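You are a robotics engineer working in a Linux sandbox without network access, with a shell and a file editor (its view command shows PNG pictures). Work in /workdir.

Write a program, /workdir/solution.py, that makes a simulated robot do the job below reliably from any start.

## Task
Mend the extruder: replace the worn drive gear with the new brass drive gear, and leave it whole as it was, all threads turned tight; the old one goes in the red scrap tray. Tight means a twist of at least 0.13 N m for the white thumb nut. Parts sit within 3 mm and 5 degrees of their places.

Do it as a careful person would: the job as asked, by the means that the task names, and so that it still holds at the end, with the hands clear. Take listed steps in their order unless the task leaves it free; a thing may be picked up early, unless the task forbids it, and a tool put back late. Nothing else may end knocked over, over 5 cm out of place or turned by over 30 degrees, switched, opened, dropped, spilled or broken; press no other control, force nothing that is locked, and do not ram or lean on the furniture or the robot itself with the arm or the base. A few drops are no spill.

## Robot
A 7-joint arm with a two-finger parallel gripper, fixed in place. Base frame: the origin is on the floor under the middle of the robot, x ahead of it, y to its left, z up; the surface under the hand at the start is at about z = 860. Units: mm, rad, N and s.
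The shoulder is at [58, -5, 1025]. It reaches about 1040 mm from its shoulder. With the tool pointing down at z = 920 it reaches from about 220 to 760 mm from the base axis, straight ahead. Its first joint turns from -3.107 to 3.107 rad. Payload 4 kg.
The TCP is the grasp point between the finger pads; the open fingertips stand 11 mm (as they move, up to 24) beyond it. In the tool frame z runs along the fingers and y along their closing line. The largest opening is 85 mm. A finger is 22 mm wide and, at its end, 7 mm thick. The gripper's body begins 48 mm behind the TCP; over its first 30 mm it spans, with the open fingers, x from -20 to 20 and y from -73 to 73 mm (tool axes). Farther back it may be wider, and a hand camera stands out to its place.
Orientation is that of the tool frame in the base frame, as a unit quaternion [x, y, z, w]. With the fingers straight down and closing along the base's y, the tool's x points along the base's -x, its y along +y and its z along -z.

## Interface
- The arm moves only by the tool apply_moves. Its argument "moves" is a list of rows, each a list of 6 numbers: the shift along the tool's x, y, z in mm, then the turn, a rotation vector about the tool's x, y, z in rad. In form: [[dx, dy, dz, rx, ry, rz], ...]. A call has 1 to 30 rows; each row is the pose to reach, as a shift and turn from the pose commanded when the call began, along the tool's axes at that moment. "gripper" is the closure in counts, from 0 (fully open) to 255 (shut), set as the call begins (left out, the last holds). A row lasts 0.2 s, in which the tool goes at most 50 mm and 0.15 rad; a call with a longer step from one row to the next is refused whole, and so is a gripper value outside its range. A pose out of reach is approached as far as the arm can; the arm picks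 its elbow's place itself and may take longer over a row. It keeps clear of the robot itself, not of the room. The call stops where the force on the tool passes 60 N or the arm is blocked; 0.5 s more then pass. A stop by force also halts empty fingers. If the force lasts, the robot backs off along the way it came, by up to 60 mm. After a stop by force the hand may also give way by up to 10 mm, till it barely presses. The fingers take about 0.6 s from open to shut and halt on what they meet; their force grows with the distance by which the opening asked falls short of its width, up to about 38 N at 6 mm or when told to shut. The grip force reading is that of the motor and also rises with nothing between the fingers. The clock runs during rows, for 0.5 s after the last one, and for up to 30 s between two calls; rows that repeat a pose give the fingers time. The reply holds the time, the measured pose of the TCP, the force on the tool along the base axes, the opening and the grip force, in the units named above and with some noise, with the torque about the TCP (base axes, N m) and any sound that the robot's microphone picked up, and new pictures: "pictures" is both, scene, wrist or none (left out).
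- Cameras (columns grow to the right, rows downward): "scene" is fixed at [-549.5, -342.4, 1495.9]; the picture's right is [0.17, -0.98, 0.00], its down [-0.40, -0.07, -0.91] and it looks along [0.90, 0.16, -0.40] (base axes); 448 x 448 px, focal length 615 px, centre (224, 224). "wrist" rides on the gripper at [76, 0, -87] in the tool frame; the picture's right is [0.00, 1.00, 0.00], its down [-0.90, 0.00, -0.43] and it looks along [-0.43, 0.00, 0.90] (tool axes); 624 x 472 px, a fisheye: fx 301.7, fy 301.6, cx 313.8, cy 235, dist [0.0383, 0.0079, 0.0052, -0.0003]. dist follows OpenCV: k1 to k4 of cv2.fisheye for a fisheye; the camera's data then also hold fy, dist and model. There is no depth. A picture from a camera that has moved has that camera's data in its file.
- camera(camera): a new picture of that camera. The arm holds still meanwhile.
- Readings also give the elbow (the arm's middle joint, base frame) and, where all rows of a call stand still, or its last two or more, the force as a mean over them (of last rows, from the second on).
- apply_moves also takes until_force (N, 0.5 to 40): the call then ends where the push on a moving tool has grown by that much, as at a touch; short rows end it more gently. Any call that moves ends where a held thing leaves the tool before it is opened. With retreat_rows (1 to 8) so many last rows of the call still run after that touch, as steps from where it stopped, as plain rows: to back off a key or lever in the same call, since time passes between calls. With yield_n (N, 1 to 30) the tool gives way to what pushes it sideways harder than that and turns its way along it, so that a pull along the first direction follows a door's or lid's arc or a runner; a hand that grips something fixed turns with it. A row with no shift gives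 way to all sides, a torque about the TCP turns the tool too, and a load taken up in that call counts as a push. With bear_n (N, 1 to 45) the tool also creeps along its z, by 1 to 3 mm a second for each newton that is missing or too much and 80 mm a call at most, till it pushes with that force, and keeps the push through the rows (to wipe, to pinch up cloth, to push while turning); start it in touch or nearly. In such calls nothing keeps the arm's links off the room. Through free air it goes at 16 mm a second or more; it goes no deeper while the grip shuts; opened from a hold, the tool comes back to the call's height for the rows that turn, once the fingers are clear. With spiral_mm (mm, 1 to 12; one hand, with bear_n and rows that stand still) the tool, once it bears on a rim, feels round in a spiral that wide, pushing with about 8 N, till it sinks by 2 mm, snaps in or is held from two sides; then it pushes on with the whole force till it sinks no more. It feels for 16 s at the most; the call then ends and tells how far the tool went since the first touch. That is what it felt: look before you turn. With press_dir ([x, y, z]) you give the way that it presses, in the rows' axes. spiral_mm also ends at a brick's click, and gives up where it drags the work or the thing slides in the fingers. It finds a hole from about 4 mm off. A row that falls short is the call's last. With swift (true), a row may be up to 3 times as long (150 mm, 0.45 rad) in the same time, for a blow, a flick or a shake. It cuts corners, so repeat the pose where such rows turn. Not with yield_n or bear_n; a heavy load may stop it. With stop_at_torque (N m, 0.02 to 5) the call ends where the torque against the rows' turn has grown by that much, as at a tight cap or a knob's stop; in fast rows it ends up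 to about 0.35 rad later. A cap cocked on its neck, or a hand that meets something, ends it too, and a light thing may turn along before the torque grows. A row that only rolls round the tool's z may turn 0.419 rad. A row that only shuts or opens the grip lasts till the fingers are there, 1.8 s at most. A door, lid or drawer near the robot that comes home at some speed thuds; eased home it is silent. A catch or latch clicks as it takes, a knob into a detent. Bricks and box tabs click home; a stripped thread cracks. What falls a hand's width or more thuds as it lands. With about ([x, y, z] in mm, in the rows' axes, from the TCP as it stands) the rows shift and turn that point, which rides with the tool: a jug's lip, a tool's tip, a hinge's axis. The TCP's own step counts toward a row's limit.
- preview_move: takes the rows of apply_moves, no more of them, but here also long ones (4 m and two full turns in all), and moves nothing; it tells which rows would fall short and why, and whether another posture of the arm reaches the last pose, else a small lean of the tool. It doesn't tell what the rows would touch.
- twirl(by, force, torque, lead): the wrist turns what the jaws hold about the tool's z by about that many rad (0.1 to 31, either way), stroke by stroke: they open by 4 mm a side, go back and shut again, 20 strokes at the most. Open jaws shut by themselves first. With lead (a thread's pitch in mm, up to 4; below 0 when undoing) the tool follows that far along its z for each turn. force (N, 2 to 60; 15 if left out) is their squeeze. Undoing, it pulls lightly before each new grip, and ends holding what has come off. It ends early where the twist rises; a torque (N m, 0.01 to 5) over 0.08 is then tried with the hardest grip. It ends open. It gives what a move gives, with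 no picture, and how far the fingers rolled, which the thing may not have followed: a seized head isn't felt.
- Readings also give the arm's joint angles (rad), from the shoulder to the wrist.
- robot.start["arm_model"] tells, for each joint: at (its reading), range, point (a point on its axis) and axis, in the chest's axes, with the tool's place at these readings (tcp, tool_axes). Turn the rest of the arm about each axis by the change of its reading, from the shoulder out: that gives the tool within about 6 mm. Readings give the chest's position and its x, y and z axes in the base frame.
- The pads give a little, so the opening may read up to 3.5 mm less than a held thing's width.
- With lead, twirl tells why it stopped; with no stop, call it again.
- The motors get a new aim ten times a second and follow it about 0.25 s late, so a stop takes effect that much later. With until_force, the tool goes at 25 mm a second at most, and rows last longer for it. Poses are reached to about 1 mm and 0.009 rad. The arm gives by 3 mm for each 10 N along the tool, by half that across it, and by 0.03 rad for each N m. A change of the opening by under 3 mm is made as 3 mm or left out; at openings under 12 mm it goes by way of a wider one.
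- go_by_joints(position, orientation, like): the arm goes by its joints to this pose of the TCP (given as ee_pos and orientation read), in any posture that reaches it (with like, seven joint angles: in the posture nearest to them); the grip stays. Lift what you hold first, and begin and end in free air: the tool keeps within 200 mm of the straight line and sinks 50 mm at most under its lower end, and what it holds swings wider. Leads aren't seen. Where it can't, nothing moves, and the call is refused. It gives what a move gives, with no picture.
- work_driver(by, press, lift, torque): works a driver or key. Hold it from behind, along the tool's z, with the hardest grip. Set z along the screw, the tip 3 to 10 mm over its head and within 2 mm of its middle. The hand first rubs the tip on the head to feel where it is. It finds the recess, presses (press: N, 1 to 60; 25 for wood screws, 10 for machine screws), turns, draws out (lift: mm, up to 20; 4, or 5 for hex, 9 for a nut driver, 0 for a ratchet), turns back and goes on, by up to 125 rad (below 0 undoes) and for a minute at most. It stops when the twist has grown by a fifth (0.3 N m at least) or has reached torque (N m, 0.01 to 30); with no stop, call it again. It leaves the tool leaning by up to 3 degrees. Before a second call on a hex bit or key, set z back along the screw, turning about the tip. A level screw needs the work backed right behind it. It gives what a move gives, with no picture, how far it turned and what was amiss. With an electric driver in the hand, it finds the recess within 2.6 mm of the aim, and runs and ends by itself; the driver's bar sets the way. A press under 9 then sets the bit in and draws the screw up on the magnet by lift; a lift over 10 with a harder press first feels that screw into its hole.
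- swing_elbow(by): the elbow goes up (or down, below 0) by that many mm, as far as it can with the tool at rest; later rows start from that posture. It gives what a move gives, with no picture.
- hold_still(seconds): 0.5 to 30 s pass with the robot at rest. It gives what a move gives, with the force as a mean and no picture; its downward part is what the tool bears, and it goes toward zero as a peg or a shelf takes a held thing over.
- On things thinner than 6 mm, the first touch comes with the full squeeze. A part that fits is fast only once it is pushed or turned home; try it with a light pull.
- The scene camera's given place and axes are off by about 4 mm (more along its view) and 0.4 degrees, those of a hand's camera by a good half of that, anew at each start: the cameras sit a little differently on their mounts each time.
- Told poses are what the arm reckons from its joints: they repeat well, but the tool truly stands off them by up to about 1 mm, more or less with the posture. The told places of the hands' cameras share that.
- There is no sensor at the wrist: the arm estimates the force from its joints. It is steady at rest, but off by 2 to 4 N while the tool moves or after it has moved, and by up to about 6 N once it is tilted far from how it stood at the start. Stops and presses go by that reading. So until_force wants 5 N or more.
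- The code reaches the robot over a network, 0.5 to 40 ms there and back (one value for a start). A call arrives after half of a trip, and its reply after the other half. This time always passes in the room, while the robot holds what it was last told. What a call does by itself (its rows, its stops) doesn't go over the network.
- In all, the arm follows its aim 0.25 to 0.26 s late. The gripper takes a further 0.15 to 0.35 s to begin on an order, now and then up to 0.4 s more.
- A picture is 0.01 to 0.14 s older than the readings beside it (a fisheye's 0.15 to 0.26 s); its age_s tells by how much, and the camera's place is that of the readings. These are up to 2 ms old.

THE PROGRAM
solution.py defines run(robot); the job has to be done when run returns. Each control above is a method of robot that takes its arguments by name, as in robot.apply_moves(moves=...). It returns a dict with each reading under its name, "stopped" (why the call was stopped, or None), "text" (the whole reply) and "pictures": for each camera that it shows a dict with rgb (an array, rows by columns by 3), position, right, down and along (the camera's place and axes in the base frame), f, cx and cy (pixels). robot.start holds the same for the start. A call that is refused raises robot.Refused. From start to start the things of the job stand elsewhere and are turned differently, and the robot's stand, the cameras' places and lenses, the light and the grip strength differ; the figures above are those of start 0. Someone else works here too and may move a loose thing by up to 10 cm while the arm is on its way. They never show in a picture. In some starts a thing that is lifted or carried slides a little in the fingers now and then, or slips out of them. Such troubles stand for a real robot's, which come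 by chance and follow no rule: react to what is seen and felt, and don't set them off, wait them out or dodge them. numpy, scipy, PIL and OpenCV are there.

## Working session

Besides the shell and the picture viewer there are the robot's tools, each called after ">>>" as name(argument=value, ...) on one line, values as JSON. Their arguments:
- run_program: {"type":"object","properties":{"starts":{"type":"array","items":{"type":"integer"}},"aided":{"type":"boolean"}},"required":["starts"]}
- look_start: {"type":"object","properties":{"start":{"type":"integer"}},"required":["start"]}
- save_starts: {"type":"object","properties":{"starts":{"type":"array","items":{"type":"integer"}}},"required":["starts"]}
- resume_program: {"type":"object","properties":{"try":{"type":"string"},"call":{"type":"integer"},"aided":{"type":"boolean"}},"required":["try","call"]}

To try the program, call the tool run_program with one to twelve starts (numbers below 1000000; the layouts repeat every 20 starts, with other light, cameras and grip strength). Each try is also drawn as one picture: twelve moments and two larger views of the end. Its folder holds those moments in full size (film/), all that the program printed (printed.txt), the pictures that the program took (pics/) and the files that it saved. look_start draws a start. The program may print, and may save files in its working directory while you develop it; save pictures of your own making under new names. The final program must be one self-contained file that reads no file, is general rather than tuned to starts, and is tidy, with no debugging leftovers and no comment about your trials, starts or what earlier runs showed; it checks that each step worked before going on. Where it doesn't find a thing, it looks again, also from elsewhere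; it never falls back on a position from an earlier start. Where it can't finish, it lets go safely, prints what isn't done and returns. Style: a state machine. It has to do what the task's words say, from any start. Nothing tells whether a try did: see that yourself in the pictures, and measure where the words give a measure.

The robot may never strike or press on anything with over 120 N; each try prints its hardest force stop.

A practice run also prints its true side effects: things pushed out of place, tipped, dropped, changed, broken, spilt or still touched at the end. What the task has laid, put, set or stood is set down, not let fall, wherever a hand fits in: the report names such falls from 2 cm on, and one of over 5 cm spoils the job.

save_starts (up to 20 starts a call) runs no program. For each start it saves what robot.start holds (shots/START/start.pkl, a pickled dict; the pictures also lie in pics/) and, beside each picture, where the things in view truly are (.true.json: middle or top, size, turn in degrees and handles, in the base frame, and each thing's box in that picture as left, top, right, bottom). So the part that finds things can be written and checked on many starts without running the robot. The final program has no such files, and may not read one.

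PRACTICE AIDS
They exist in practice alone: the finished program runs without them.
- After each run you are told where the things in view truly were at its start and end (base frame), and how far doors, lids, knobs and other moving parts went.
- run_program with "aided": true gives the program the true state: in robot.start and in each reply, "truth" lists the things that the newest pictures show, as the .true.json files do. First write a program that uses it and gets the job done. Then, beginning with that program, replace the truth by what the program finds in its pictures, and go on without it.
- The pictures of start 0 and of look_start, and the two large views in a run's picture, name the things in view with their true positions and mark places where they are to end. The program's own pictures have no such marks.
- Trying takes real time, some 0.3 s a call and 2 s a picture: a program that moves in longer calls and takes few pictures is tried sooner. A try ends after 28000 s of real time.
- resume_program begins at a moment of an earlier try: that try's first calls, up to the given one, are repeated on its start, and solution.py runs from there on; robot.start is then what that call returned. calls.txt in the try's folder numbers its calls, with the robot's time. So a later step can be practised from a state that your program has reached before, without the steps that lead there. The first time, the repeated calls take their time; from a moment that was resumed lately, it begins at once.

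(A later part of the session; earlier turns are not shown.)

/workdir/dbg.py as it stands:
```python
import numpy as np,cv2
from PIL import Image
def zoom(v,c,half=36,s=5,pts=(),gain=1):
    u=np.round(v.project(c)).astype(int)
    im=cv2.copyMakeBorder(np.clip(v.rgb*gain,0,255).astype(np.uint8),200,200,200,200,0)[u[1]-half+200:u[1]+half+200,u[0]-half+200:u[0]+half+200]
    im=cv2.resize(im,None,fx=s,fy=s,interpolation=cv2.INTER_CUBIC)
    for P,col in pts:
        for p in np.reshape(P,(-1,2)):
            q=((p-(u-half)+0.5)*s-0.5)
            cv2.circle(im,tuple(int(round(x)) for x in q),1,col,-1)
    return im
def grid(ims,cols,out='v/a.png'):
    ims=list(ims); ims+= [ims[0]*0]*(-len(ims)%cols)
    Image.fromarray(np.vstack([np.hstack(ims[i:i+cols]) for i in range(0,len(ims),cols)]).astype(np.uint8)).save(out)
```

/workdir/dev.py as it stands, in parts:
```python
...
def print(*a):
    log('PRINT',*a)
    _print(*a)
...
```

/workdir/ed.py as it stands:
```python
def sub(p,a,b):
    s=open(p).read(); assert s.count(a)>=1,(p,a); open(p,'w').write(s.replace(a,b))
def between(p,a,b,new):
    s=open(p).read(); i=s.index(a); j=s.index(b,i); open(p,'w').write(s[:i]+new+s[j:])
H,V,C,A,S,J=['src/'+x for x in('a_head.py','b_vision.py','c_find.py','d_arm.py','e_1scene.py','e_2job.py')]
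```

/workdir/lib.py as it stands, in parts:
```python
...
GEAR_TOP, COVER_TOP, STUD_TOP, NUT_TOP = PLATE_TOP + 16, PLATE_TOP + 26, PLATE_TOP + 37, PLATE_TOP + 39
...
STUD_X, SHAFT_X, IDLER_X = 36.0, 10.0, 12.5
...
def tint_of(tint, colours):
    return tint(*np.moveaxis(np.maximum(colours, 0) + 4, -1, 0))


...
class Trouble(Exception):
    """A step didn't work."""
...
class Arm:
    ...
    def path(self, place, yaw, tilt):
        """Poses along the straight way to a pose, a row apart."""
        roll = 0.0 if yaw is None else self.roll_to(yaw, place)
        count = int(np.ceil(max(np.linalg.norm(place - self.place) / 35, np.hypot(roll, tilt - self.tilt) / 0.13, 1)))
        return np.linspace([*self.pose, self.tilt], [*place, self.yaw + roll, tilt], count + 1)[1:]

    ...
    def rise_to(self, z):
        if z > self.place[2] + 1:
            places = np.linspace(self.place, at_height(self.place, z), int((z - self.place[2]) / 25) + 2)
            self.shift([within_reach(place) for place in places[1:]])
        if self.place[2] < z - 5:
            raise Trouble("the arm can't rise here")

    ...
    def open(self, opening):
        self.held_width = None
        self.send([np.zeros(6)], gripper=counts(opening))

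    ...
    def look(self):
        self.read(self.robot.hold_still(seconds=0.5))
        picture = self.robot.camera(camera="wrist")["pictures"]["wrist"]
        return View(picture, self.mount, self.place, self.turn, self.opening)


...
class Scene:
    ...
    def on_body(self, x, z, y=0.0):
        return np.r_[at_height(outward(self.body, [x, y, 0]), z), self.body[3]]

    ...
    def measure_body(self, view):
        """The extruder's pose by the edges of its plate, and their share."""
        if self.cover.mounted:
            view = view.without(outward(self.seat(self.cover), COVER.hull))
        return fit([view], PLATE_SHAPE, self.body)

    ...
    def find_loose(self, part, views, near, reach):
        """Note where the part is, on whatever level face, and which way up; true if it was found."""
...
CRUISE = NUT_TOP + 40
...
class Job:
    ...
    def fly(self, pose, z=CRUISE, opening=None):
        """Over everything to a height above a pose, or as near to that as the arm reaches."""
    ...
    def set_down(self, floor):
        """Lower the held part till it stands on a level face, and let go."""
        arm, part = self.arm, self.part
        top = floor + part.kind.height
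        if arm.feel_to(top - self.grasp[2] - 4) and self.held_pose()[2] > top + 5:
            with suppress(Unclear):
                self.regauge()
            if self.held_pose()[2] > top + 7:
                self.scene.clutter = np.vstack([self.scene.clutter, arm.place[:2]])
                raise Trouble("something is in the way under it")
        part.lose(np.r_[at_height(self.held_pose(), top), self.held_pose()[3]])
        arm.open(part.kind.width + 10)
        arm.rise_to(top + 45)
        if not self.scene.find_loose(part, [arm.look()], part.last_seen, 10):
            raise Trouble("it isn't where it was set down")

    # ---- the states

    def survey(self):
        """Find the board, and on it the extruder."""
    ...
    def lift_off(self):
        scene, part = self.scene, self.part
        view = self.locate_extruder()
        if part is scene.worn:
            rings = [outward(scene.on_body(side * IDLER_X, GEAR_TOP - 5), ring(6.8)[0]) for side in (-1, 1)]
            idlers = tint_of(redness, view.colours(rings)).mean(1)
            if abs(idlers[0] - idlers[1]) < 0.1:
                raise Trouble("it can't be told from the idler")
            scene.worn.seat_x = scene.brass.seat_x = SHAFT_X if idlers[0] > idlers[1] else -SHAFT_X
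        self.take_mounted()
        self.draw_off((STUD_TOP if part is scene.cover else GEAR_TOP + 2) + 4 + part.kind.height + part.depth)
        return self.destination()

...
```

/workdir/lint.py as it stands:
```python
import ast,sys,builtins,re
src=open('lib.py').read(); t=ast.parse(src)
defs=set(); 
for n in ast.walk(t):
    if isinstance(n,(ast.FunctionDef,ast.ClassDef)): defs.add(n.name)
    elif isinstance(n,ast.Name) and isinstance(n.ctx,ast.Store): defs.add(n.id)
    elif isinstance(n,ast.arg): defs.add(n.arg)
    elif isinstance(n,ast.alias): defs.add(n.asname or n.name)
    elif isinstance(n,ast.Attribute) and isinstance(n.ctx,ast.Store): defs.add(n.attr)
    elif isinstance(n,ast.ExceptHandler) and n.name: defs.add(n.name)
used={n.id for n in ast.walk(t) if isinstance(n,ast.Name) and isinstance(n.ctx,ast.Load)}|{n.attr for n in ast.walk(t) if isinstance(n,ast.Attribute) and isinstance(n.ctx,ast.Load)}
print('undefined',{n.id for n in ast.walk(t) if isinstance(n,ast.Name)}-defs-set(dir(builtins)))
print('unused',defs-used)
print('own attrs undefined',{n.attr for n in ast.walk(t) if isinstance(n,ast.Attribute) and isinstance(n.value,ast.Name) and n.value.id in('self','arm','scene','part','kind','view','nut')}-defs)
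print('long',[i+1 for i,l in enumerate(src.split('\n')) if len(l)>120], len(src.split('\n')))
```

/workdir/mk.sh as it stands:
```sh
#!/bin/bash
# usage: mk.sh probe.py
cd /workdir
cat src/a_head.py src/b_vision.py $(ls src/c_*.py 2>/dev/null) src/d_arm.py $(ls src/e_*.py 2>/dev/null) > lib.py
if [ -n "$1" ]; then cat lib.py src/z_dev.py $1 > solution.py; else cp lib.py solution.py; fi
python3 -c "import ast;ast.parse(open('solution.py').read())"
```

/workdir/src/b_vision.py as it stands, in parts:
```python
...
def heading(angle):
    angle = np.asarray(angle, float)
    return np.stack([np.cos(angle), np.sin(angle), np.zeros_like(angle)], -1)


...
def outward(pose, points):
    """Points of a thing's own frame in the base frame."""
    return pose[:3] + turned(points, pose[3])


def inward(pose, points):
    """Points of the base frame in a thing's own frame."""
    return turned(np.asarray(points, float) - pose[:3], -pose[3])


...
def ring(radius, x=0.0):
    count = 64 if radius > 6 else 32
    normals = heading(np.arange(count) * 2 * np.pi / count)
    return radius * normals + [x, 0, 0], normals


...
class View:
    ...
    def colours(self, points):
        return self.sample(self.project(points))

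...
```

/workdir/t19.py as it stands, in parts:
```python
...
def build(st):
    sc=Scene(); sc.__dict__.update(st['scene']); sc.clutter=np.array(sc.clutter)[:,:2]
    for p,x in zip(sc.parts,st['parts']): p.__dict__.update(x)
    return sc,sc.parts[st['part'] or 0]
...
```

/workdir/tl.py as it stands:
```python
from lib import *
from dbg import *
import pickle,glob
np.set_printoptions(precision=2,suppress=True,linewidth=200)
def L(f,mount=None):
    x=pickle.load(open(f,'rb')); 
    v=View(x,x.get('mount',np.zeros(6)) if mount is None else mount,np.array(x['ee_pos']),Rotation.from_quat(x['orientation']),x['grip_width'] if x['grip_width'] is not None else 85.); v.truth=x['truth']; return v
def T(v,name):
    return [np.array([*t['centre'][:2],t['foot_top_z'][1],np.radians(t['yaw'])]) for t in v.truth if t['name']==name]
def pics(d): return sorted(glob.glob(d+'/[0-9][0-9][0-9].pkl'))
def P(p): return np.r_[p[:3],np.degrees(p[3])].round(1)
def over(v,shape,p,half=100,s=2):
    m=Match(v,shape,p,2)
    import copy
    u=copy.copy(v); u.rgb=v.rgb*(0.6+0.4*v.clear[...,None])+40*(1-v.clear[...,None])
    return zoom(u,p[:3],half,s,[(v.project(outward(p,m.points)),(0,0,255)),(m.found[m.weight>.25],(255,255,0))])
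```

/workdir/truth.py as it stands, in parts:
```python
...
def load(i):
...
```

```bash
cd /workdir && cat > t43.py <<'E'
from t19 import *
R=[]
for d in sys.argv[1:]:
    states=sorted((int(f.split('_')[-1][:-4]),f) for f in glob.glob(d+'/state_*'))
    for f in pics(d):
        n=int(os.path.basename(f)[:-4]); st=[g for k,g in states if k<n and k>0]
        if not st: continue
        st=pickle.load(open(st[-1],'rb'))
        if st['state']!='LIFT_OFF' or st['part']!=3: continue
        sc,_=build(st); v=L(f); sc.body,s=sc.measure_body(v)
        rings = [outward(sc.on_body(side * IDLER_X, GEAR_TOP - 5), ring(6.8)[0]) for side in (-1, 1)]
        c=v.colours(rings)
        a=tint_of(redness,c).mean(1); b=tint_of(lambda r,g,b:(r-g)/r,c); b=np.median(b,1)
        w=T(v,'worn drive gear'); side=int(inward(sc.body,w[0][:3])[0]<0) if w else -1
        R.append((a[side]-a[1-side],f[5:],a[[side,1-side]],b[[side,1-side]],side))
for r in sorted(R,key=lambda r:r[0])[:14]: print(r)
print(len(R),np.percentile([r[3] for r in R],[0,5,50,95,100],axis=0).T)
E
python3 t43.py runs/02[012]_* runs/01[3-9]_*
```

```text
(np.float32(0.38617873), '022_start65/109.pkl', array([0.51, 0.13], dtype=float32), array([0.46, 0.01], dtype=float32), 1)
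(np.float32(0.64526916), '021_start56/107.pkl', array([0.74, 0.09], dtype=float32), array([0.57, 0.12], dtype=float32), 1)
(np.float32(0.6792265), '021_start61/109.pkl', array([0.68, 0.  ], dtype=float32), array([0.54, 0.13], dtype=float32), 1)
(np.float32(0.7313974), '022_start67/111.pkl', array([0.76, 0.03], dtype=float32), array([0.5 , 0.03], dtype=float32), 1)
(np.float32(0.7639854), '018_start45/144.pkl', array([0.79, 0.03], dtype=float32), array([0.68, 0.07], dtype=float32), 1)
(np.float32(0.82405776), '016_start35/138.pkl', array([0.83, 0.  ], dtype=float32), array([0.57, 0.06], dtype=float32), 1)
(np.float32(0.85723424), '021_start64/107.pkl', array([0.86, 0.  ], dtype=float32), array([0.55, 0.03], dtype=float32), 1)
(np.float32(0.91868836), '020_start54/207.pkl', array([1.  , 0.08], dtype=float32), array([0.68, 0.1 ], dtype=float32), 1)
(np.float32(0.9291075), '018_start44/127.pkl', array([0.93, 0.  ], dtype=float32), array([0.56, 0.09], dtype=float32), 1)
(np.float32(0.935768), '021_start60/112.pkl', array([1.  , 0.06], dtype=float32), array([0.71, 0.07], dtype=float32), 1)
(np.float32(0.94278526), '020_start54/237.pkl', array([1.  , 0.06], dtype=float32), array([0.69, 0.12], dtype=float32), 1)
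(np.float32(0.94742477), '015_start4/102.pkl', array([1.  , 0.05], dtype=float32), array([0.65, 0.11], dtype=float32), 1)
(np.float32(0.95987), '020_start50/422.pkl', array([0.97, 0.01], dtype=float32), array([0.66, 0.03], dtype=float32), 1)
(np.float32(0.96181774), '020_start53/242.pkl', array([1.  , 0.04], dtype=float32), array([0.65, 0.05], dtype=float32), 1)
34 [[0.46 0.53 0.67 0.76 0.8 ]
 [0.   0.01 0.07 0.12 0.16]]
```

```bash
cd /workdir && cat > e11.py <<'E'
from ed import *
sub(J,'''            idlers = tint_of(redness, view.colours(rings)).mean(1)
            if abs(idlers[0] - idlers[1]) < 0.1:
                raise Trouble("it can't be told from the idler")
            scene.worn.seat_x = scene.brass.seat_x = SHAFT_X if idlers[0] > idlers[1] else -SHAFT_X
''','''            red, green, _ = np.median(view.colours(rings), axis=1).T + 4
            greyness = green / red
            if np.ptp(greyness) < 0.15:
                raise Trouble("it can't be told from the red idler")
            scene.worn.seat_x = scene.brass.seat_x = SHAFT_X if greyness[1] > greyness[0] else -SHAFT_X
''')
sub(J,'''        arm.rise_to(top + 45)
        if not self.scene.find_loose(part, [arm.look()], part.last_seen, 10):
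            raise Trouble("it isn't where it was set down")
''','''        arm.rise_to(top + 45)
        for ahead, z in ((0, top + 45), (60, CRUISE)):
            self.fly(arm.pose + np.r_[ahead * heading(arm.yaw), 0], z)
            if self.scene.find_loose(part, [arm.look()], part.last_seen, 10):
                return
        raise Trouble("it isn't where it was set down")
''')
E
python3 e11.py && ./mk.sh && python3 lint.py && ./mk.sh dev.py
```

```text
undefined set()
unused {'lift_off', 'put_on', 'pick_up', 'screw_down', 'unscrew', 'calibrate', 'turn_up', 'tighten', 'choose', 'scrap', '_', 'survey', 'give_up', 'inspect', 'recover', 'search'}
own attrs undefined set()
long [] 1407
```

>>> run_program(starts=[65,67,69,70,71,72,73,74,75,76], aided=true)

```text
start 65: the program ran to its end; ended at 1105 s after 307 calls; force stops 0; side effects: none; picture: runs/023_start65/film.png
truly, at the start (base frame, mm): extruder body middle [650.0, -132.0, 914.0], turned -170.0 degrees; brass drive gear middle [502.0, -249.0, 877.0], turned -136.0 degrees; idler bearing middle [639.0, -142.0, 931.0], turned -170.0 degrees; extruder cover middle [652.0, -140.0, 945.0], turned -170.0 degrees; white thumb nut middle [687.0, -134.0, 955.0], turned -170.0 degrees; white thumb nut middle [616.0, -146.0, 955.0], turned -170.0 degrees; worn drive gear middle [662.0, -138.0, 931.0], turned -170.0 degrees; red scrap tray top [452.0, -341.0, 873.0], turned -136.0 degrees; extruder kit board middle [606.0, -190.0, 868.0], turned -136.0 degrees; scrap tray middle [452.0, -341.0, 881.0], turned -136.0 degrees; extruder leaflet middle [761.0, -337.0, 980.0], turned -135.0 degrees
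truly, at the end (base frame, mm): extruder body middle [650.0, -133.0, 914.0], turned -170.0 degrees; brass drive gear middle [661.0, -139.0, 931.0], turned -109.0 degrees; idler bearing middle [639.0, -143.0, 931.0], turned -171.0 degrees; extruder cover middle [651.0, -141.0, 945.0], turned -170.0 degrees; white thumb nut middle [686.0, -134.0, 955.0], turned 162.0 degrees; white thumb nut middle [615.0, -146.0, 955.0], turned 164.0 degrees; worn drive gear middle [453.0, -341.0, 881.0], turned -136.0 degrees; red scrap tray top [452.0, -341.0, 873.0], turned -136.0 degrees; extruder kit board middle [606.0, -191.0, 868.0], turned -136.0 degrees; extruder leaflet middle [761.0, -337.0, 980.0], turned -135.0 degrees; scrap tray middle [452.0, -341.0, 881.0], turned -136.0 degrees; motor test stand flywheel middle [960.0, -168.0, 920.0], turned to -0.0 degrees (shut 0.0, open 360.0); potentiometer middle [891.0, 7.0, 873.0], turned -2.0 degrees; motor test stand middle [969.0, -177.0, 897.0], turned -135.0 degrees
truly, parts that move: motor test stand flywheel turns from 0 (shut) to 360 (open) degrees: -0 at the start, -0 to -0 on the way, -0 at the end; cell tester test button slides from 0 (shut) to 2 (open) mm: -0 at the start, -0 to -0 on the way, -0 at the end
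first thumb nut: tight at 0.28 N m
second thumb nut: tight at 0.23 N m
The extruder is mended.

start 67: the program ran to its end; ended at 1108 s after 312 calls; force stops 0; side effects: none; picture: runs/023_start67/film.png
truly, at the start (base frame, mm): extruder body middle [517.0, -284.0, 914.0], turned -167.0 degrees; brass drive gear middle [341.0, -411.0, 877.0], turned -136.0 degrees; idler bearing middle [506.0, -295.0, 931.0], turned -167.0 degrees; extruder cover middle [518.0, -292.0, 945.0], turned -167.0 degrees; white thumb nut middle [553.0, -284.0, 955.0], turned -167.0 degrees; white thumb nut middle [483.0, -300.0, 955.0], turned -167.0 degrees; worn drive gear middle [528.0, -290.0, 931.0], turned -167.0 degrees; red scrap tray top [289.0, -502.0, 873.0], turned -136.0 degrees; extruder kit board middle [445.0, -353.0, 868.0], turned -136.0 degrees; cross screwdriver middle [856.0, -7.0, 875.0], turned -20.0 degrees
truly, at the end (base frame, mm): extruder body middle [517.0, -285.0, 914.0], turned -166.0 degrees; brass drive gear middle [528.0, -291.0, 931.0], turned -165.0 degrees; extruder cover middle [518.0, -293.0, 945.0], turned -166.0 degrees; white thumb nut middle [554.0, -284.0, 955.0], turned 165.0 degrees; white thumb nut middle [484.0, -302.0, 955.0], turned 165.0 degrees; worn drive gear middle [290.0, -501.0, 881.0], turned -138.0 degrees; red scrap tray top [289.0, -501.0, 873.0], turned -136.0 degrees; extruder kit board middle [445.0, -353.0, 868.0], turned -136.0 degrees; extruder leaflet middle [620.0, -478.0, 980.0], turned -135.0 degrees; motor test stand flywheel middle [819.0, -309.0, 920.0], turned to -0.0 degrees (shut 0.0, open 360.0); scrap tray middle [289.0, -501.0, 881.0], turned -136.0 degrees; motor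 test stand middle [827.0, -318.0, 897.0], turned -135.0 degrees; potentiometer middle [824.0, -193.0, 873.0], turned -38.0 degrees
truly, parts that move: motor test stand flywheel turns from 0 (shut) to 360 (open) degrees: -0 at the start, -0 to -0 on the way, -0 at the end; cell tester test button slides from 0 (shut) to 2 (open) mm: -0 at the start, -0 to -0 on the way, -0 at the end
first thumb nut: tight at 0.31 N m
second thumb nut: tight at 0.23 N m
The extruder is mended.

start 69: the program ran to its end; ended at 1135 s after 319 calls; force stops 0; side effects: none; picture: runs/023_start69/film.png
truly, at the start (base frame, mm): extruder body middle [460.0, -144.0, 914.0], turned -146.0 degrees; brass drive gear middle [286.0, -275.0, 877.0], turned -134.0 degrees; idler bearing middle [454.0, -157.0, 931.0], turned -146.0 degrees; extruder cover middle [465.0, -150.0, 945.0], turned -146.0 degrees; white thumb nut middle [494.0, -130.0, 955.0], turned -146.0 degrees; white thumb nut middle [435.0, -171.0, 955.0], turned -146.0 degrees; worn drive gear middle [473.0, -145.0, 931.0], turned -146.0 degrees; red scrap tray top [237.0, -368.0, 873.0], turned -134.0 degrees; extruder kit board middle [388.0, -214.0, 868.0], turned -134.0 degrees; potentiometer middle [662.0, -8.0, 873.0], turned -33.0 degrees
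truly, at the end (base frame, mm): extruder body middle [461.0, -145.0, 914.0], turned -147.0 degrees; brass drive gear middle [473.0, -146.0, 931.0], turned -148.0 degrees; idler bearing middle [455.0, -158.0, 931.0], turned -147.0 degrees; extruder cover middle [466.0, -151.0, 945.0], turned -147.0 degrees; white thumb nut middle [495.0, -131.0, 955.0], turned -174.0 degrees; white thumb nut middle [435.0, -171.0, 955.0], turned -177.0 degrees; worn drive gear middle [237.0, -368.0, 881.0], turned -135.0 degrees; red scrap tray top [237.0, -368.0, 873.0], turned -135.0 degrees; extruder kit board middle [388.0, -214.0, 868.0], turned -135.0 degrees; extruder leaflet middle [514.0, -372.0, 980.0], turned -135.0 degrees; motor test stand flywheel middle [713.0, -203.0, 920.0], turned to -0.0 degrees (shut 0.0, open 360.0); potentiometer middle [662.0, -8.0, 873.0], turned -33.0 degrees; motor test stand middle [721.0, -212.0, 897.0], turned -135.0 degrees; scrap tray middle [237.0, -368.0, 881.0], turned -135.0 degrees; test lead middle [755.0, -307.0, 880.0]; test lead middle [777.0, -286.0, 880.0]
truly, parts that move: motor test stand flywheel turns from 0 (shut) to 360 (open) degrees: -0 at the start, -0 to -0 on the way, -0 at the end; cell tester test button slides from 0 (shut) to 2 (open) mm: -0 at the start, -0 to -0 on the way, -0 at the end
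first thumb nut: tight at 0.31 N m
second thumb nut: tight at 0.21 N m
The extruder is mended.

start 70: the program ran to its end; ended at 1094 s after 298 calls; force stops 0; side effects: none; picture: runs/023_start70/film.png
truly, at the start (base frame, mm): extruder body middle [375.0, -219.0, 914.0], turned -125.0 degrees; brass drive gear middle [242.0, -302.0, 877.0], turned -135.0 degrees; extruder cover middle [382.0, -223.0, 945.0], turned -125.0 degrees; white thumb nut middle [402.0, -194.0, 955.0], turned -125.0 degrees; white thumb nut middle [361.0, -253.0, 955.0], turned -125.0 degrees; red scrap tray top [192.0, -393.0, 873.0], turned -135.0 degrees; extruder kit board middle [345.0, -242.0, 868.0], turned -135.0 degrees; extruder leaflet middle [514.0, -372.0, 980.0], turned -135.0 degrees; potentiometer middle [647.0, 11.0, 873.0], turned -11.0 degrees; motor test stand flywheel middle [713.0, -203.0, 920.0], turned to -0.0 degrees (shut 0.0, open 360.0)
truly, at the end (base frame, mm): extruder body middle [376.0, -219.0, 914.0], turned -126.0 degrees; extruder cover middle [382.0, -223.0, 945.0], turned -126.0 degrees; white thumb nut middle [403.0, -194.0, 955.0], turned -153.0 degrees; white thumb nut middle [361.0, -252.0, 955.0], turned -133.0 degrees; worn drive gear middle [192.0, -392.0, 881.0], turned -135.0 degrees; red scrap tray top [192.0, -393.0, 873.0], turned -135.0 degrees; extruder kit board middle [345.0, -242.0, 868.0], turned -135.0 degrees; extruder leaflet middle [514.0, -372.0, 980.0], turned -135.0 degrees; scrap tray middle [192.0, -393.0, 881.0], turned -135.0 degrees; motor test stand flywheel middle [713.0, -203.0, 920.0], turned to -0.0 degrees (shut 0.0, open 360.0); amplifier board middle [347.0, -544.0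, 865.0], turned -135.0 degrees; motor test stand middle [721.0, -212.0, 897.0], turned -135.0 degrees; potentiometer middle [647.0, 11.0, 873.0], turned -11.0 degrees; test lead middle [755.0, -307.0, 880.0]; test lead middle [777.0, -286.0, 880.0]; iron lead middle [458.0, -613.0, 867.0]
truly, parts that move: motor test stand flywheel turns from 0 (shut) to 360 (open) degrees: -0 at the start, -0 to -0 on the way, -0 at the end
first thumb nut: tight at 0.23 N m
second thumb nut: tight at 0.18 N m
The extruder is mended.

start 71: the program ran to its end; ended at 127 s after 86 calls; force stops 0; side effects: none; picture: runs/023_start71/film.png
truly, at the start (base frame, mm): extruder body middle [546.0, -149.0, 914.0], turned -144.0 degrees; brass drive gear middle [397.0, -305.0, 877.0], turned -133.0 degrees; idler bearing middle [540.0, -163.0, 931.0], turned -144.0 degrees; extruder cover middle [550.0, -155.0, 945.0], turned -144.0 degrees; white thumb nut middle [579.0, -134.0, 955.0], turned -144.0 degrees; white thumb nut middle [521.0, -176.0, 955.0], turned -144.0 degrees; worn drive gear middle [558.0, -149.0, 931.0], turned -144.0 degrees; red scrap tray top [352.0, -399.0, 873.0], turned -133.0 degrees; scrap tray middle [352.0, -399.0, 881.0], turned -133.0 degrees; terminal block middle [354.0, -658.0, 867.0], turned 25.0 degrees; relay board middle [428.0, -605.0, 865.0], turned -135.0 degrees; extruder kit board middle [497.0, -241.0, 868.0], turned -133.0 degrees; amplifier board middle [488.0, -544.0, 865.0], turned -135.0 degrees
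truly, at the end (base frame, mm): extruder body middle [546.0, -149.0, 914.0], turned -144.0 degrees; brass drive gear middle [397.0, -305.0, 877.0], turned -133.0 degrees; idler bearing middle [540.0, -163.0, 931.0], turned -144.0 degrees; extruder cover middle [550.0, -155.0, 945.0], turned -144.0 degrees; white thumb nut middle [579.0, -134.0, 955.0], turned -144.0 degrees; white thumb nut middle [521.0, -176.0, 955.0], turned -144.0 degrees; worn drive gear middle [558.0, -149.0, 931.0], turned -144.0 degrees; red scrap tray top [352.0, -399.0, 873.0], turned -133.0 degrees; relay board middle [428.0, -605.0, 865.0], turned -135.0 degrees; terminal block middle [354.0, -658.0, 867.0], turned 25.0 degrees; amplifier board middle [488.0, -544.0, 865.0], turned -135.0 degrees; scrap tray middle [352.0, -399.0, 881.0], turned -133.0 degrees; solder reel middle [449.0, -732.0, 874.0], turned -45.0 degrees; pasted board middle [318.0, -742.0, 865.0], turned -140.0 degrees; iron lead middle [599.0, -614.0, 867.0]; reflow plate heat dial middle [423.0, -836.0, 893.0], turned to 0.0 degrees (shut 0.0, open 140.0)
truly, parts that move: reflow plate heat dial turns from 0 (shut) to 140 (open) degrees: 0 at the start, 0 to 0 on the way, 0 at the end
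CALIBRATE, kit: the arm fell short of its aim
SURVEY, kit: the arm can't rise here
CALIBRATE, kit: the arm fell short of its aim
SURVEY, kit: the arm can't rise here
SURVEY, kit: the arm can't rise here
CALIBRATE, kit: the arm fell short of its aim
SURVEY, kit: the arm can't rise here
CALIBRATE, kit: the arm fell short of its aim
Not done: the worn gear isn't in the scrap tray.
Not done: the brass gear isn't on the shaft.
Not done: the cover isn't back on.
Not done: the first thumb nut isn't back on and tight.
Not done: the second thumb nut isn't back on and tight.
Gave up before the job was done.

start 72: the program ran to its end; ended at 1205 s after 365 calls; force stops 0; side effects: none; picture: runs/023_start72/film.png
truly, at the start (base frame, mm): extruder body middle [456.0, -102.0, 914.0], turned -143.0 degrees; brass drive gear middle [354.0, -193.0, 877.0], turned -136.0 degrees; idler bearing middle [451.0, -116.0, 931.0], turned -143.0 degrees; extruder cover middle [461.0, -108.0, 945.0], turned -143.0 degrees; white thumb nut middle [490.0, -87.0, 955.0], turned -143.0 degrees; white thumb nut middle [432.0, -130.0, 955.0], turned -143.0 degrees; worn drive gear middle [469.0, -102.0, 931.0], turned -143.0 degrees; red scrap tray top [303.0, -283.0, 873.0], turned -136.0 degrees; scrap tray middle [303.0, -283.0, 881.0], turned -136.0 degrees; extruder kit board middle [458.0, -135.0, 868.0], turned -136.0 degrees; amplifier board middle [417.0, -474.0, 865.0], turned -135.0 degrees; extruder leaflet middle [585.0, -301.0, 980.0], turned -135.0 degrees; relay board middle [357.0, -534.0, 865.0], turned -135.0 degrees; terminal block middle [283.0, -587.0, 867.0], turned 25.0 degrees
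truly, at the end (base frame, mm): extruder body middle [456.0, -102.0, 914.0], turned -144.0 degrees; brass drive gear middle [468.0, -102.0, 931.0], turned 155.0 degrees; idler bearing middle [450.0, -115.0, 931.0], turned -144.0 degrees; extruder cover middle [461.0, -108.0, 945.0], turned -144.0 degrees; white thumb nut middle [489.0, -87.0, 955.0], turned -177.0 degrees; white thumb nut middle [431.0, -130.0, 955.0], turned -177.0 degrees; worn drive gear middle [302.0, -284.0, 881.0], turned -136.0 degrees; red scrap tray top [302.0, -284.0, 873.0], turned -136.0 degrees; extruder kit board middle [458.0, -135.0, 868.0], turned -136.0 degrees; extruder leaflet middle [585.0, -301.0, 980.0], turned -135.0 degrees; scrap tray middle [302.0, -284.0, 881.0], turned -136.0 degrees; motor test stand flywheel middle [784.0, -133.0, 920.0], turned to -0.0 degrees (shut 0.0, open 360.0); potentiometer middle [758.0, 24.0, 873.0], turned -20.0 degrees; motor test stand middle [792.0, -141.0, 897.0], turned -135.0 degrees; amplifier board middle [417.0, -474.0, 865.0], turned -135.0 degrees; test lead middle [826.0, -236.0, 880.0]
truly, parts that move: motor test stand flywheel turns from 0 (shut) to 360 (open) degrees: -0 at the start, -0 to -0 on the way, -0 at the end; cell tester test button slides from 0 (shut) to 2 (open) mm: -0 at the start, -0 to -0 on the way, -0 at the end
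PUT_ON, brass gear: it slipped out of the fingers
first thumb nut: tight at 0.26 N m
second thumb nut: tight at 0.35 N m
The extruder is mended.

start 73: the program ran to its end; ended at 1109 s after 308 calls; force stops 0; side effects: none; picture: runs/023_start73/film.png
truly, at the start (base frame, mm): extruder body middle [654.0, -188.0, 914.0], turned -138.0 degrees; brass drive gear middle [469.0, -292.0, 877.0], turned -137.0 degrees; idler bearing middle [650.0, -202.0, 931.0], turned -138.0 degrees; extruder cover middle [659.0, -194.0, 945.0], turned -138.0 degrees; white thumb nut middle [686.0, -169.0, 955.0], turned -138.0 degrees; white thumb nut middle [633.0, -218.0, 955.0], turned -138.0 degrees; worn drive gear middle [667.0, -187.0, 931.0], turned -138.0 degrees; red scrap tray top [416.0, -382.0, 873.0], turned -137.0 degrees; extruder kit board middle [574.0, -236.0, 868.0], turned -137.0 degrees; scrap tray middle [416.0, -382.0, 881.0], turned -137.0 degrees
truly, at the end (base frame, mm): extruder body middle [654.0, -188.0, 914.0], turned -138.0 degrees; brass drive gear middle [666.0, -187.0, 931.0], turned -137.0 degrees; idler bearing middle [650.0, -202.0, 931.0], turned -137.0 degrees; extruder cover middle [659.0, -193.0, 945.0], turned -138.0 degrees; white thumb nut middle [685.0, -169.0, 955.0], turned -164.0 degrees; white thumb nut middle [632.0, -218.0, 955.0], turned -165.0 degrees; worn drive gear middle [417.0, -383.0, 881.0], turned -137.0 degrees; red scrap tray top [416.0, -382.0, 873.0], turned -137.0 degrees; extruder kit board middle [574.0, -236.0, 868.0], turned -137.0 degrees; extruder leaflet middle [691.0, -408.0, 980.0], turned -135.0 degrees; motor test stand flywheel middle [890.0, -239.0, 920.0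], turned to -0.0 degrees (shut 0.0, open 360.0); potentiometer middle [872.0, -132.0, 873.0], turned -22.0 degrees; motor test stand middle [898.0, -247.0, 897.0], turned -135.0 degrees; scrap tray middle [416.0, -382.0, 881.0], turned -137.0 degrees; test lead middle [932.0, -342.0, 880.0]; test lead middle [953.0, -322.0, 880.0]
truly, parts that move: motor test stand flywheel turns from 0 (shut) to 360 (open) degrees: -0 at the start, -0 to -0 on the way, -0 at the end; cell tester test button slides from 0 (shut) to 2 (open) mm: -0 at the start, -0 to -0 on the way, -0 at the end
first thumb nut: tight at 0.30 N m
second thumb nut: tight at 0.27 N m
The extruder is mended.

start 74: the program ran to its end; ended at 1137 s after 301 calls; force stops 0; side effects: none; picture: runs/023_start74/film.png
truly, at the start (base frame, mm): extruder body middle [589.0, -312.0, 914.0], turned -125.0 degrees; brass drive gear middle [455.0, -382.0, 877.0], turned -137.0 degrees; idler bearing middle [589.0, -326.0, 931.0], turned -125.0 degrees; extruder cover middle [596.0, -316.0, 945.0], turned -125.0 degrees; white thumb nut middle [617.0, -287.0, 955.0], turned -125.0 degrees; white thumb nut middle [575.0, -346.0, 955.0], turned -125.0 degrees; worn drive gear middle [602.0, -308.0, 931.0], turned -125.0 degrees; red scrap tray top [403.0, -472.0, 873.0], turned -137.0 degrees; scrap tray middle [403.0, -472.0, 881.0], turned -137.0 degrees; extruder kit board middle [559.0, -324.0, 868.0], turned -137.0 degrees
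truly, at the end (base frame, mm): extruder body middle [590.0, -312.0, 914.0], turned -126.0 degrees; brass drive gear middle [602.0, -309.0, 931.0], turned -126.0 degrees; extruder cover middle [596.0, -317.0, 945.0], turned -126.0 degrees; white thumb nut middle [617.0, -287.0, 955.0], turned -64.0 degrees; white thumb nut middle [575.0, -346.0, 955.0], turned -159.0 degrees; worn drive gear middle [400.0, -475.0, 881.0], turned -137.0 degrees; red scrap tray top [403.0, -472.0, 873.0], turned -137.0 degrees; extruder kit board middle [559.0, -325.0, 868.0], turned -137.0 degrees; extruder leaflet middle [726.0, -443.0, 980.0], turned -135.0 degrees; scrap tray middle [403.0, -472.0, 881.0], turned -137.0 degrees; motor test stand flywheel middle [925.0, -274.0, 920.0], turned to -0.0 degrees (shut 0.0, open 360.0); amplifier board middle [559.0, -615.0, 865.0], turned -135.0 degrees; motor test stand middle [933.0, -282.0, 897.0], turned -135.0 degrees; potentiometer middle [943.0, -128.0, 873.0], turned -60.0 degrees
truly, parts that move: motor test stand flywheel turns from 0 (shut) to 360 (open) degrees: -0 at the start, -0 to -0 on the way, -0 at the end; reflow plate heat dial turns from 0 (shut) to 140 (open) degrees: 0 at the start, 0 to 0 on the way, 0 at the end
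first thumb nut: tight at 0.22 N m
second thumb nut: tight at 0.22 N m
The extruder is mended.

start 75: the program ran to its end; ended at 1117 s after 320 calls; force stops 0; side effects: none; picture: runs/023_start75/film.png
truly, at the start (base frame, mm): extruder body middle [556.0, -140.0, 914.0], turned -143.0 degrees; brass drive gear middle [400.0, -287.0, 877.0], turned -136.0 degrees; idler bearing middle [551.0, -154.0, 931.0], turned -143.0 degrees; extruder cover middle [561.0, -146.0, 945.0], turned -143.0 degrees; white thumb nut middle [589.0, -124.0, 955.0], turned -143.0 degrees; white thumb nut middle [532.0, -168.0, 955.0], turned -143.0 degrees; worn drive gear middle [569.0, -140.0, 931.0], turned -143.0 degrees; red scrap tray top [349.0, -378.0, 873.0], turned -136.0 degrees
truly, at the end (base frame, mm): extruder body middle [556.0, -140.0, 914.0], turned -143.0 degrees; brass drive gear middle [569.0, -141.0, 931.0], turned -144.0 degrees; idler bearing middle [551.0, -154.0, 931.0], turned -143.0 degrees; extruder cover middle [561.0, -147.0, 945.0], turned -143.0 degrees; white thumb nut middle [589.0, -125.0, 955.0], turned -170.0 degrees; white thumb nut middle [532.0, -168.0, 955.0], turned -173.0 degrees; worn drive gear middle [348.0, -378.0, 881.0], turned -136.0 degrees; red scrap tray top [349.0, -378.0, 873.0], turned -136.0 degrees; extruder kit board middle [504.0, -229.0, 868.0], turned -136.0 degrees; extruder leaflet middle [655.0, -372.0, 980.0], turned -135.0 degrees; potentiometer middle [809.0, -87.0, 873.0], turned -45.0 degrees; motor test stand flywheel middle [854.0, -203.0, 920.0], turned to -0.0 degrees (shut 0.0, open 360.0); motor test stand middle [863.0, -212.0, 897.0], turned -135.0 degrees; scrap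 tray middle [349.0, -378.0, 881.0], turned -136.0 degrees; test lead middle [896.0, -307.0, 880.0]; test lead middle [918.0, -286.0, 880.0]
truly, parts that move: motor test stand flywheel turns from 0 (shut) to 360 (open) degrees: -0 at the start, -0 to -0 on the way, -0 at the end; cell tester test button slides from 0 (shut) to 2 (open) mm: -0 at the start, -0 to -0 on the way, -0 at the end
first thumb nut: tight at 0.29 N m
second thumb nut: tight at 0.28 N m
The extruder is mended.

start 76: the program ran to its end; ended at 1132 s after 312 calls; force stops 0; side effects: none; picture: runs/023_start76/film.png
truly, at the start (base frame, mm): extruder body middle [560.0, -171.0, 914.0], turned -160.0 degrees; brass drive gear middle [410.0, -294.0, 877.0], turned -133.0 degrees; idler bearing middle [551.0, -182.0, 931.0], turned -160.0 degrees; extruder cover middle [563.0, -178.0, 945.0], turned -160.0 degrees; white thumb nut middle [597.0, -166.0, 955.0], turned -160.0 degrees; white thumb nut middle [529.0, -190.0, 955.0], turned -160.0 degrees; worn drive gear middle [573.0, -175.0, 931.0], turned -160.0 degrees; red scrap tray top [365.0, -388.0, 873.0], turned -133.0 degrees; scrap tray middle [365.0, -388.0, 881.0], turned -133.0 degrees
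truly, at the end (base frame, mm): extruder body middle [561.0, -171.0, 914.0], turned -161.0 degrees; brass drive gear middle [572.0, -176.0, 931.0], turned -102.0 degrees; idler bearing middle [551.0, -183.0, 931.0], turned -160.0 degrees; extruder cover middle [564.0, -178.0, 945.0], turned -161.0 degrees; white thumb nut middle [597.0, -167.0, 955.0], turned -42.0 degrees; white thumb nut middle [529.0, -191.0, 955.0], turned 168.0 degrees; worn drive gear middle [365.0, -388.0, 881.0], turned -133.0 degrees; red scrap tray top [365.0, -388.0, 873.0], turned -133.0 degrees; extruder kit board middle [510.0, -229.0, 868.0], turned -133.0 degrees; extruder leaflet middle [655.0, -372.0, 980.0], turned -135.0 degrees; motor test stand flywheel middle [854.0, -203.0, 920.0], turned to -0.0 degrees (shut 0.0, open 360.0); scrap tray middle [365.0, -388.0, 881.0], turned -133.0 degrees; potentiometer middle [816.0, -51.0, 873.0], turned -13.0 degrees; motor test stand middle [863.0, -212.0, 897.0], turned -135.0 degrees; test lead middle [896.0, -307.0, 880.0]; test lead middle [918.0, -286.0, 880.0]
truly, parts that move: motor test stand flywheel turns from 0 (shut) to 360 (open) degrees: -0 at the start, -0 to -0 on the way, -0 at the end; cell tester test button slides from 0 (shut) to 2 (open) mm: -0 at the start, -0 to -0 on the way, -0 at the end
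first thumb nut: tight at 0.20 N m
second thumb nut: tight at 0.27 N m
The extruder is mended.
```

```bash
cd /workdir; head -60 runs/023_start71/log.txt | cut -c1-330
```

```text
STATE SURVEY  t 0.0 call 0 grasp None pose  body None
#1 mv {n:4,end:[0.0,-0.19,-96.1,0.0,0.0,0.0]} | t 1.3 p [193.1, -376.8, 1200.4] ypr [ 0.   0.  -0.2] F [-0.9, 0.3, 0.1] Tz 0.05 w 85.2 0.0 q37 0.03 -1.901 
#2 go_by_joints {position:[477.2327345550543,-168.5729670371604,1200.0],like:[-0.3839724354387525,0.2,0.0,1.3,0.0,1.6,1.1415926535897931],orientation:[0.929105332952238,0.3698151974699137,0.0,0.0]} | t 10.9 p [477.4, -168.3, 1200.0] ypr [-136.7   -0.     0.1] F [-2.0, 2.3, -0.8] Tz 0.13 w 85.2 0.0 q37 0.103 1.169 
#3 hold  | t 11.9 p [477.3, -168.5, 1200.2] ypr [-136.7   -0.     0.1] F [-1.94, 2.31, -0.81] Tz 0.13 w 85.2 0.0 q37 0.103 1.169 
#4 picture
#5 go_by_joints {position:[378.1980515339464,-318.19805153394634,1200.0],like:[-0.7853981633974482,0.2,0.0,1.3,0.0,1.6,1.1415926535897931],orientation:[0.9841825609905238,0.17715723705830905,0.0,0.0]} | t 15.0 p [377.9, -318.6, 1199.9] ypr [-159.6   -0.     0.1] F [-1.8, 1.0, -1.6] Tz -0.05 w 85.2 0.0 q37 0.079 1.168 
#6 hold  | t 16.0 p [378.0, -318.1, 1200.2] ypr [-159.5   -0.     0.2] F [-1.59, 1.12, -1.04] Tz -0.05 w 85.2 0.1 q37 0.079 1.168 
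#7 picture
   fit survey [ 338.  -726.1  869.   226. ] -> [ 335.1 -729.9  869.   224.9] 0.38
#8 mv {n:12,end:[-330.96,186.92,91.17,0.0,0.0,-0.43]} | t 20.4 p [132.4, -609.0, 1108.5] ypr [-135.     0.3   -0. ] F [-0.3, 1.6, -0.9] Tz 0.1 w 85.2 0.2 q37 0.08 2.251 
#9 hold  | t 21.5 p [132.9, -608.7, 1109.0] ypr [-135.     0.1    0. ] F [-0.7, 0.28, -1.62] Tz 0.08 w 85.2 0.0 q37 0.08 2.251 
#10 picture
#11 mv {n:4,end:[94.11,61.96,-0.78,0.0,-0.0,0.0]} | t 22.8 p [244.0, -586.0, 1110.0] ypr [-135.5   -0.1   -0.1] F [-0.3, 1.2, 1.0] Tz 0.03 w 85.2 0.0 q37 0.08 2.056 
#12 hold  | t 23.8 p [243.7, -586.0, 1109.9] ypr [-135.5    0.1    0. ] F [-0.08, 1.39, 1.19] Tz 0.07 w 85.2 0.0 q37 0.079 2.058 
#13 picture
#14 mv {n:4,end:[128.89,48.41,0.18,0.0,-0.0,-0.01]} | t 25.2 p [369.9, -529.9, 1108.4] ypr [-135.    -0.2   -0.4] F [-0.2, 1.0, -0.6] Tz 0.11 w 85.2 0.0 q37 0.079 1.838 
#15 hold  | t 26.2 p [369.3, -530.0, 1109.1] ypr [-135.     0.    -0.4] F [0.33, 0.0, -0.59] Tz 0.17 w 85.2 0.0 q37 0.077 1.84 
#16 picture
STATE CALIBRATE  t 26.2 call 16 grasp None pose  body [ 442.2 -692.5  923.   237. ]
#17 mv {n:2,end:[-22.86,26.47,51.92,-0.01,-0.0,-0.21]} | t 28.4 p [371.0, -565.3, 1058.0] ypr [-122.9    0.2   -0. ] F [-1.8, 0.6, 1.1] Tz 0.09 w 85.2 0.1 q37 0.058 2.073 
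#18 hold  | t 29.4 p [371.3, -565.2, 1057.8] ypr [-123.     0.1   -0.1] F [-0.4, 0.12, 0.26] Tz 0.03 w 85.2 0.0 q37 0.058 2.072 
#19 picture
   fit calibrate [ 442.2 -692.5  923.   237. ] -> [ 433.8 -693.9  923.   224.6] 0.39
#20 mv {n:5,end:[-73.87,122.59,55.51,-0.0,-0.0,0.22]} | t 30.4 p [374.9, -571.1, 1055.1] ypr [-123.5   -0.1    0.2] F [-0.6, -0.7, -0.6] Tz 0.1 w 85.2 0.1 q37 0.07 2.059 out of reach, approached as far as the arm can: row 1 (row 1: the arm is stretched; short by 23.0 mm and 0.035 rad)
PRINT CALIBRATE, kit: the arm fell short of its aim
STATE RECOVER  t 30.4 call 20 grasp None pose  body [ 433.8 -693.9  923.   224.6]
STATE SURVEY  t 30.4 call 20 grasp None pose  body [ 433.8 -693.9  923.   224.6]
#21 mv {n:6,end:[49.08,-93.94,-145.33,0.0,0.0,0.0]} | t 32.5 p [329.2, -489.6, 1185.5] ypr [-123.5   -0.8    1.4] F [0.2, 1.3, 0.1] Tz 0.14 w 85.2 0.0 q37 0.162 2.089 out of reach, approached as far as the arm can: row 6 (row 6: joint 6 at its end (1 is at the shoulder); short by 19.0 mm and 0.017 rad)
PRINT SURVEY, kit: the arm can't rise here
STATE RECOVER  t 32.5 call 21 grasp None pose  body [ 433.8 -693.9  923.   224.6]
STATE SURVEY  t 32.5 call 21 grasp None pose  body [ 433.8 -693.9  923.   224.6]
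#22 mv {n:1,end:[5.9,-11.27,-14.86,0.0,0.0,0.0]} | t 33.3 p [322.5, -478.0, 1199.0] ypr [-123.5   -0.8    1.5] F [-0.5, 0.7, 1.1] Tz -0.04 w 85.2 0.1 q37 -0.005 2.056 
#23 go_by_joints {position:[477.2327345550543,-168.5729670371604,1200.0],like:[-0.3839724354387525,0.2,0.0,1.3,0.0,1.6,1.1415926535897931],orientation:[0.929105332952238,0.3698151974699137,0.0,0.0]} | t 36.5 p [477.2, -168.7, 1200.3] ypr [-136.8   -0.     0.1] F [-1.6, -0.8, 0.1] Tz 0.17 w 85.2 0.0 q37 0.147 1.18 
#24 hold  | t 37.5 p [477.2, -168.7, 1200.1] ypr [-136.8   -0.     0.1] F [-1.84, -0.48, -0.25] Tz 0.11 w 85.2 0.1 q37 0.145 1.182 
#25 picture
#26 go_by_joints {position:[378.1980515339464,-318.19805153394634,1200.0],like:[-0.7853981633974482,0.2,0.0,1.3,0.0,1.6,1.1415926535897931],orientation:[0.9841825609905238,0.17715723705830905,0.0,0.0]} | t 40.4 p [377.8, -318.5, 1200.0] ypr [-159.6    0.2   -0.2] F [-0.6, 0.2, 0.8] Tz 0.04 w 85.2 0.0 q37 0.087 1.171 
#27 hold  | t 41.4 p [378.2, -318.0, 1200.2] ypr [-159.5    0.2   -0.2] F [-0.48, 0.26, 0.75] Tz 0.05 w 85.2 0.1 q37 0.087 1.171 
#28 picture
   fit survey [ 342.2 -726.   869.   226. ] -> [ 335.5 -729.6  869.   224.9] 0.39
#29 mv {n:12,end:[-331.14,187.71,88.64,-0.0,-0.0,-0.43]} | t 46.2 p [133.6, -609.8, 1111.2] ypr [-135.3   -0.     0.1] F [0.3, 0.4, -1.9] Tz 0.16 w 85.2 0.0 q37 0.089 2.243 
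#30 hold  | t 47.2 p [133.6, -609.7, 1111.4] ypr [-135.3   -0.     0.1] F [0.37, 0.31, -1.85] Tz 0.15 w 85.2 0.0 q37 0.089 2.243 
#31 picture
#32 mv {n:4,end:[95.0,60.31,1.44,0.0,0.0,-0.0]} | t 49.3 p [242.7, -586.4, 1110.3] ypr [-135.    -0.1    0.1] F [-0.3, 0.6, -0.3] Tz 0.01 w 85.2 0.2 q37 0.086 2.07 
#33 hold  | t 50.3 p [242.8, -586.2, 1110.1] ypr [-135.    -0.3    0. ] F [-0.19, 0.58, -0.33] Tz 0.01 w 85.2 0.1 q37 0.086 2.07 
#34 picture
#35 mv {n:4,end:[129.57,50.14,-0.46,0.0,0.0,0.0]} | t 51.7 p [368.9, -529.4, 1109.9] ypr [-135.    -0.4   -0. ] F [0.6, 1.2, -0.7] Tz 0.05 w 85.2 0.1 q37 0.084 1.843 
#36 hold  | t 52.7 p [369.5, -528.9, 1110.4] ypr [-135.    -0.3    0. ] F [0.35, 0.08, 0.16] Tz -0.01 w 85.2 0.1 q37 0.082 1.843 
#37 picture
STATE CALIBRATE  t 52.7 call 37 grasp None pose  body [ 425.6 -680.3  923.   314.7]
#38 mv {n:30,end:[-24.7,20.03,43.41,-0.01,0.0,-2.46]} | t 60.3 p [366.1, -560.9, 1066.8] ypr [ 5.7 -0.3  0.1] F [-0.1, 2.8, -0.4] Tz 0.13 w 85.2 0.0 q37 0.358 -1.915 
#39 mv {n:7,end:[1.59,-7.1,9.78,0.0,0.0,0.89]} | t 63.0 p [365.6, -567.9, 1057.1] ypr [-45.    0.1  -0. ] F [-1.3, -0.3, -0.7] Tz 0.19 w 85.2 0.1 q37 0.419 -2.793 
#40 hold  | t 64.0 p [365.6, -567.9, 1057.0] ypr [-45.    0.3   0. ] F [-1.27, -0.25, -0.79] Tz 0.19 w 85.2 0.0 q37 0.419 -2.793 
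#41 picture
   fit calibrate [ 425.6 -680.3  923.   314.7] -> [ 437.5 -685.1  923.   310.8] 0.21
#42 mv {n:5,end:[-133.93,-31.99,54.39,0.0,-0.0,0.07]} | t 65.0 p [369.6, -573.3, 1054.0] ypr [-45.5   0.1  -0.2] F [0.3, -1.1, -0.6] Tz 0.0 w 85.2 0.0 q37 0.41 -2.838 out of reach, approached as far as the arm can: row 1 (row 1: joint 4, 6 at its end (1 is at the shoulder); short by 22.0 mm and 0.017 rad)
PRINT CALIBRATE, kit: the arm fell short of its aim
STATE RECOVER  t 65.0 call 42 grasp None pose  body [ 437.5 -685.1  923.   310.8]
STATE SURVEY  t 65.0 call 42 grasp None pose  body [ 437.5 -685.1  923.   310.8]
#43 mv {n:6,end:[101.97,28.98,-145.97,0.0,0.0,0.0]} | t 67.3 p [327.4, -497.4, 1175.3] ypr [-45.5  -0.9  -0.4] F [-0.1, 0.6, 0.5] Tz 0.01 w 85.2 0.1 q37 0.122 -2.833 out of reach, approached as far as the arm can: row 6 (row 6: joint 6 at its end (1 is at the shoulder); short by 31.0 mm and 0.017 rad)
PRINT SURVEY, kit: the arm can't rise here
```

```bash
cd /workdir && python3 - <<'E'
from tl import *
ims=[L('runs/023_start71/%03d.pkl'%n).rgb for n in (4,7,13,16)]
grid(ims,2)
E
grep -h "fit survey" runs/0*/log.txt | awk '{print $NF}' | sort -n | tr '\n' ' '; ls shots | tr '\n' ' '
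```

```text
0.38 0.38 0.38 0.39 0.54 0.54 0.56 0.56 0.57 0.71 0.76 0.8 0.82 0.86 0.87 0.89 0.9 0.9 0.9 0.91 0.91 0.91 0.91 0.91 0.92 0.92 0.92 0.92 0.92 0.92 0.92 0.92 0.92 0.92 0.92 0.93 0.93 0.93 0.93 0.93 0.93 0.93 0.93 0.93 0.93 0.93 0.93 0.93 0.93 0.93 0.93 0.93 0.93 0.94 0.94 0.94 0.94 0.94 0.94 0.94 0.94 0.94 0.95 0.96 0.96 0.96 0.96 0.97 0.98 0.98 0.98 0.99 0.99 0.99 0.99 0.99 0.99 0 1 10 11 12 13 14 15 16 17 18 19 2 3 4 5 6 7 8 9 
```

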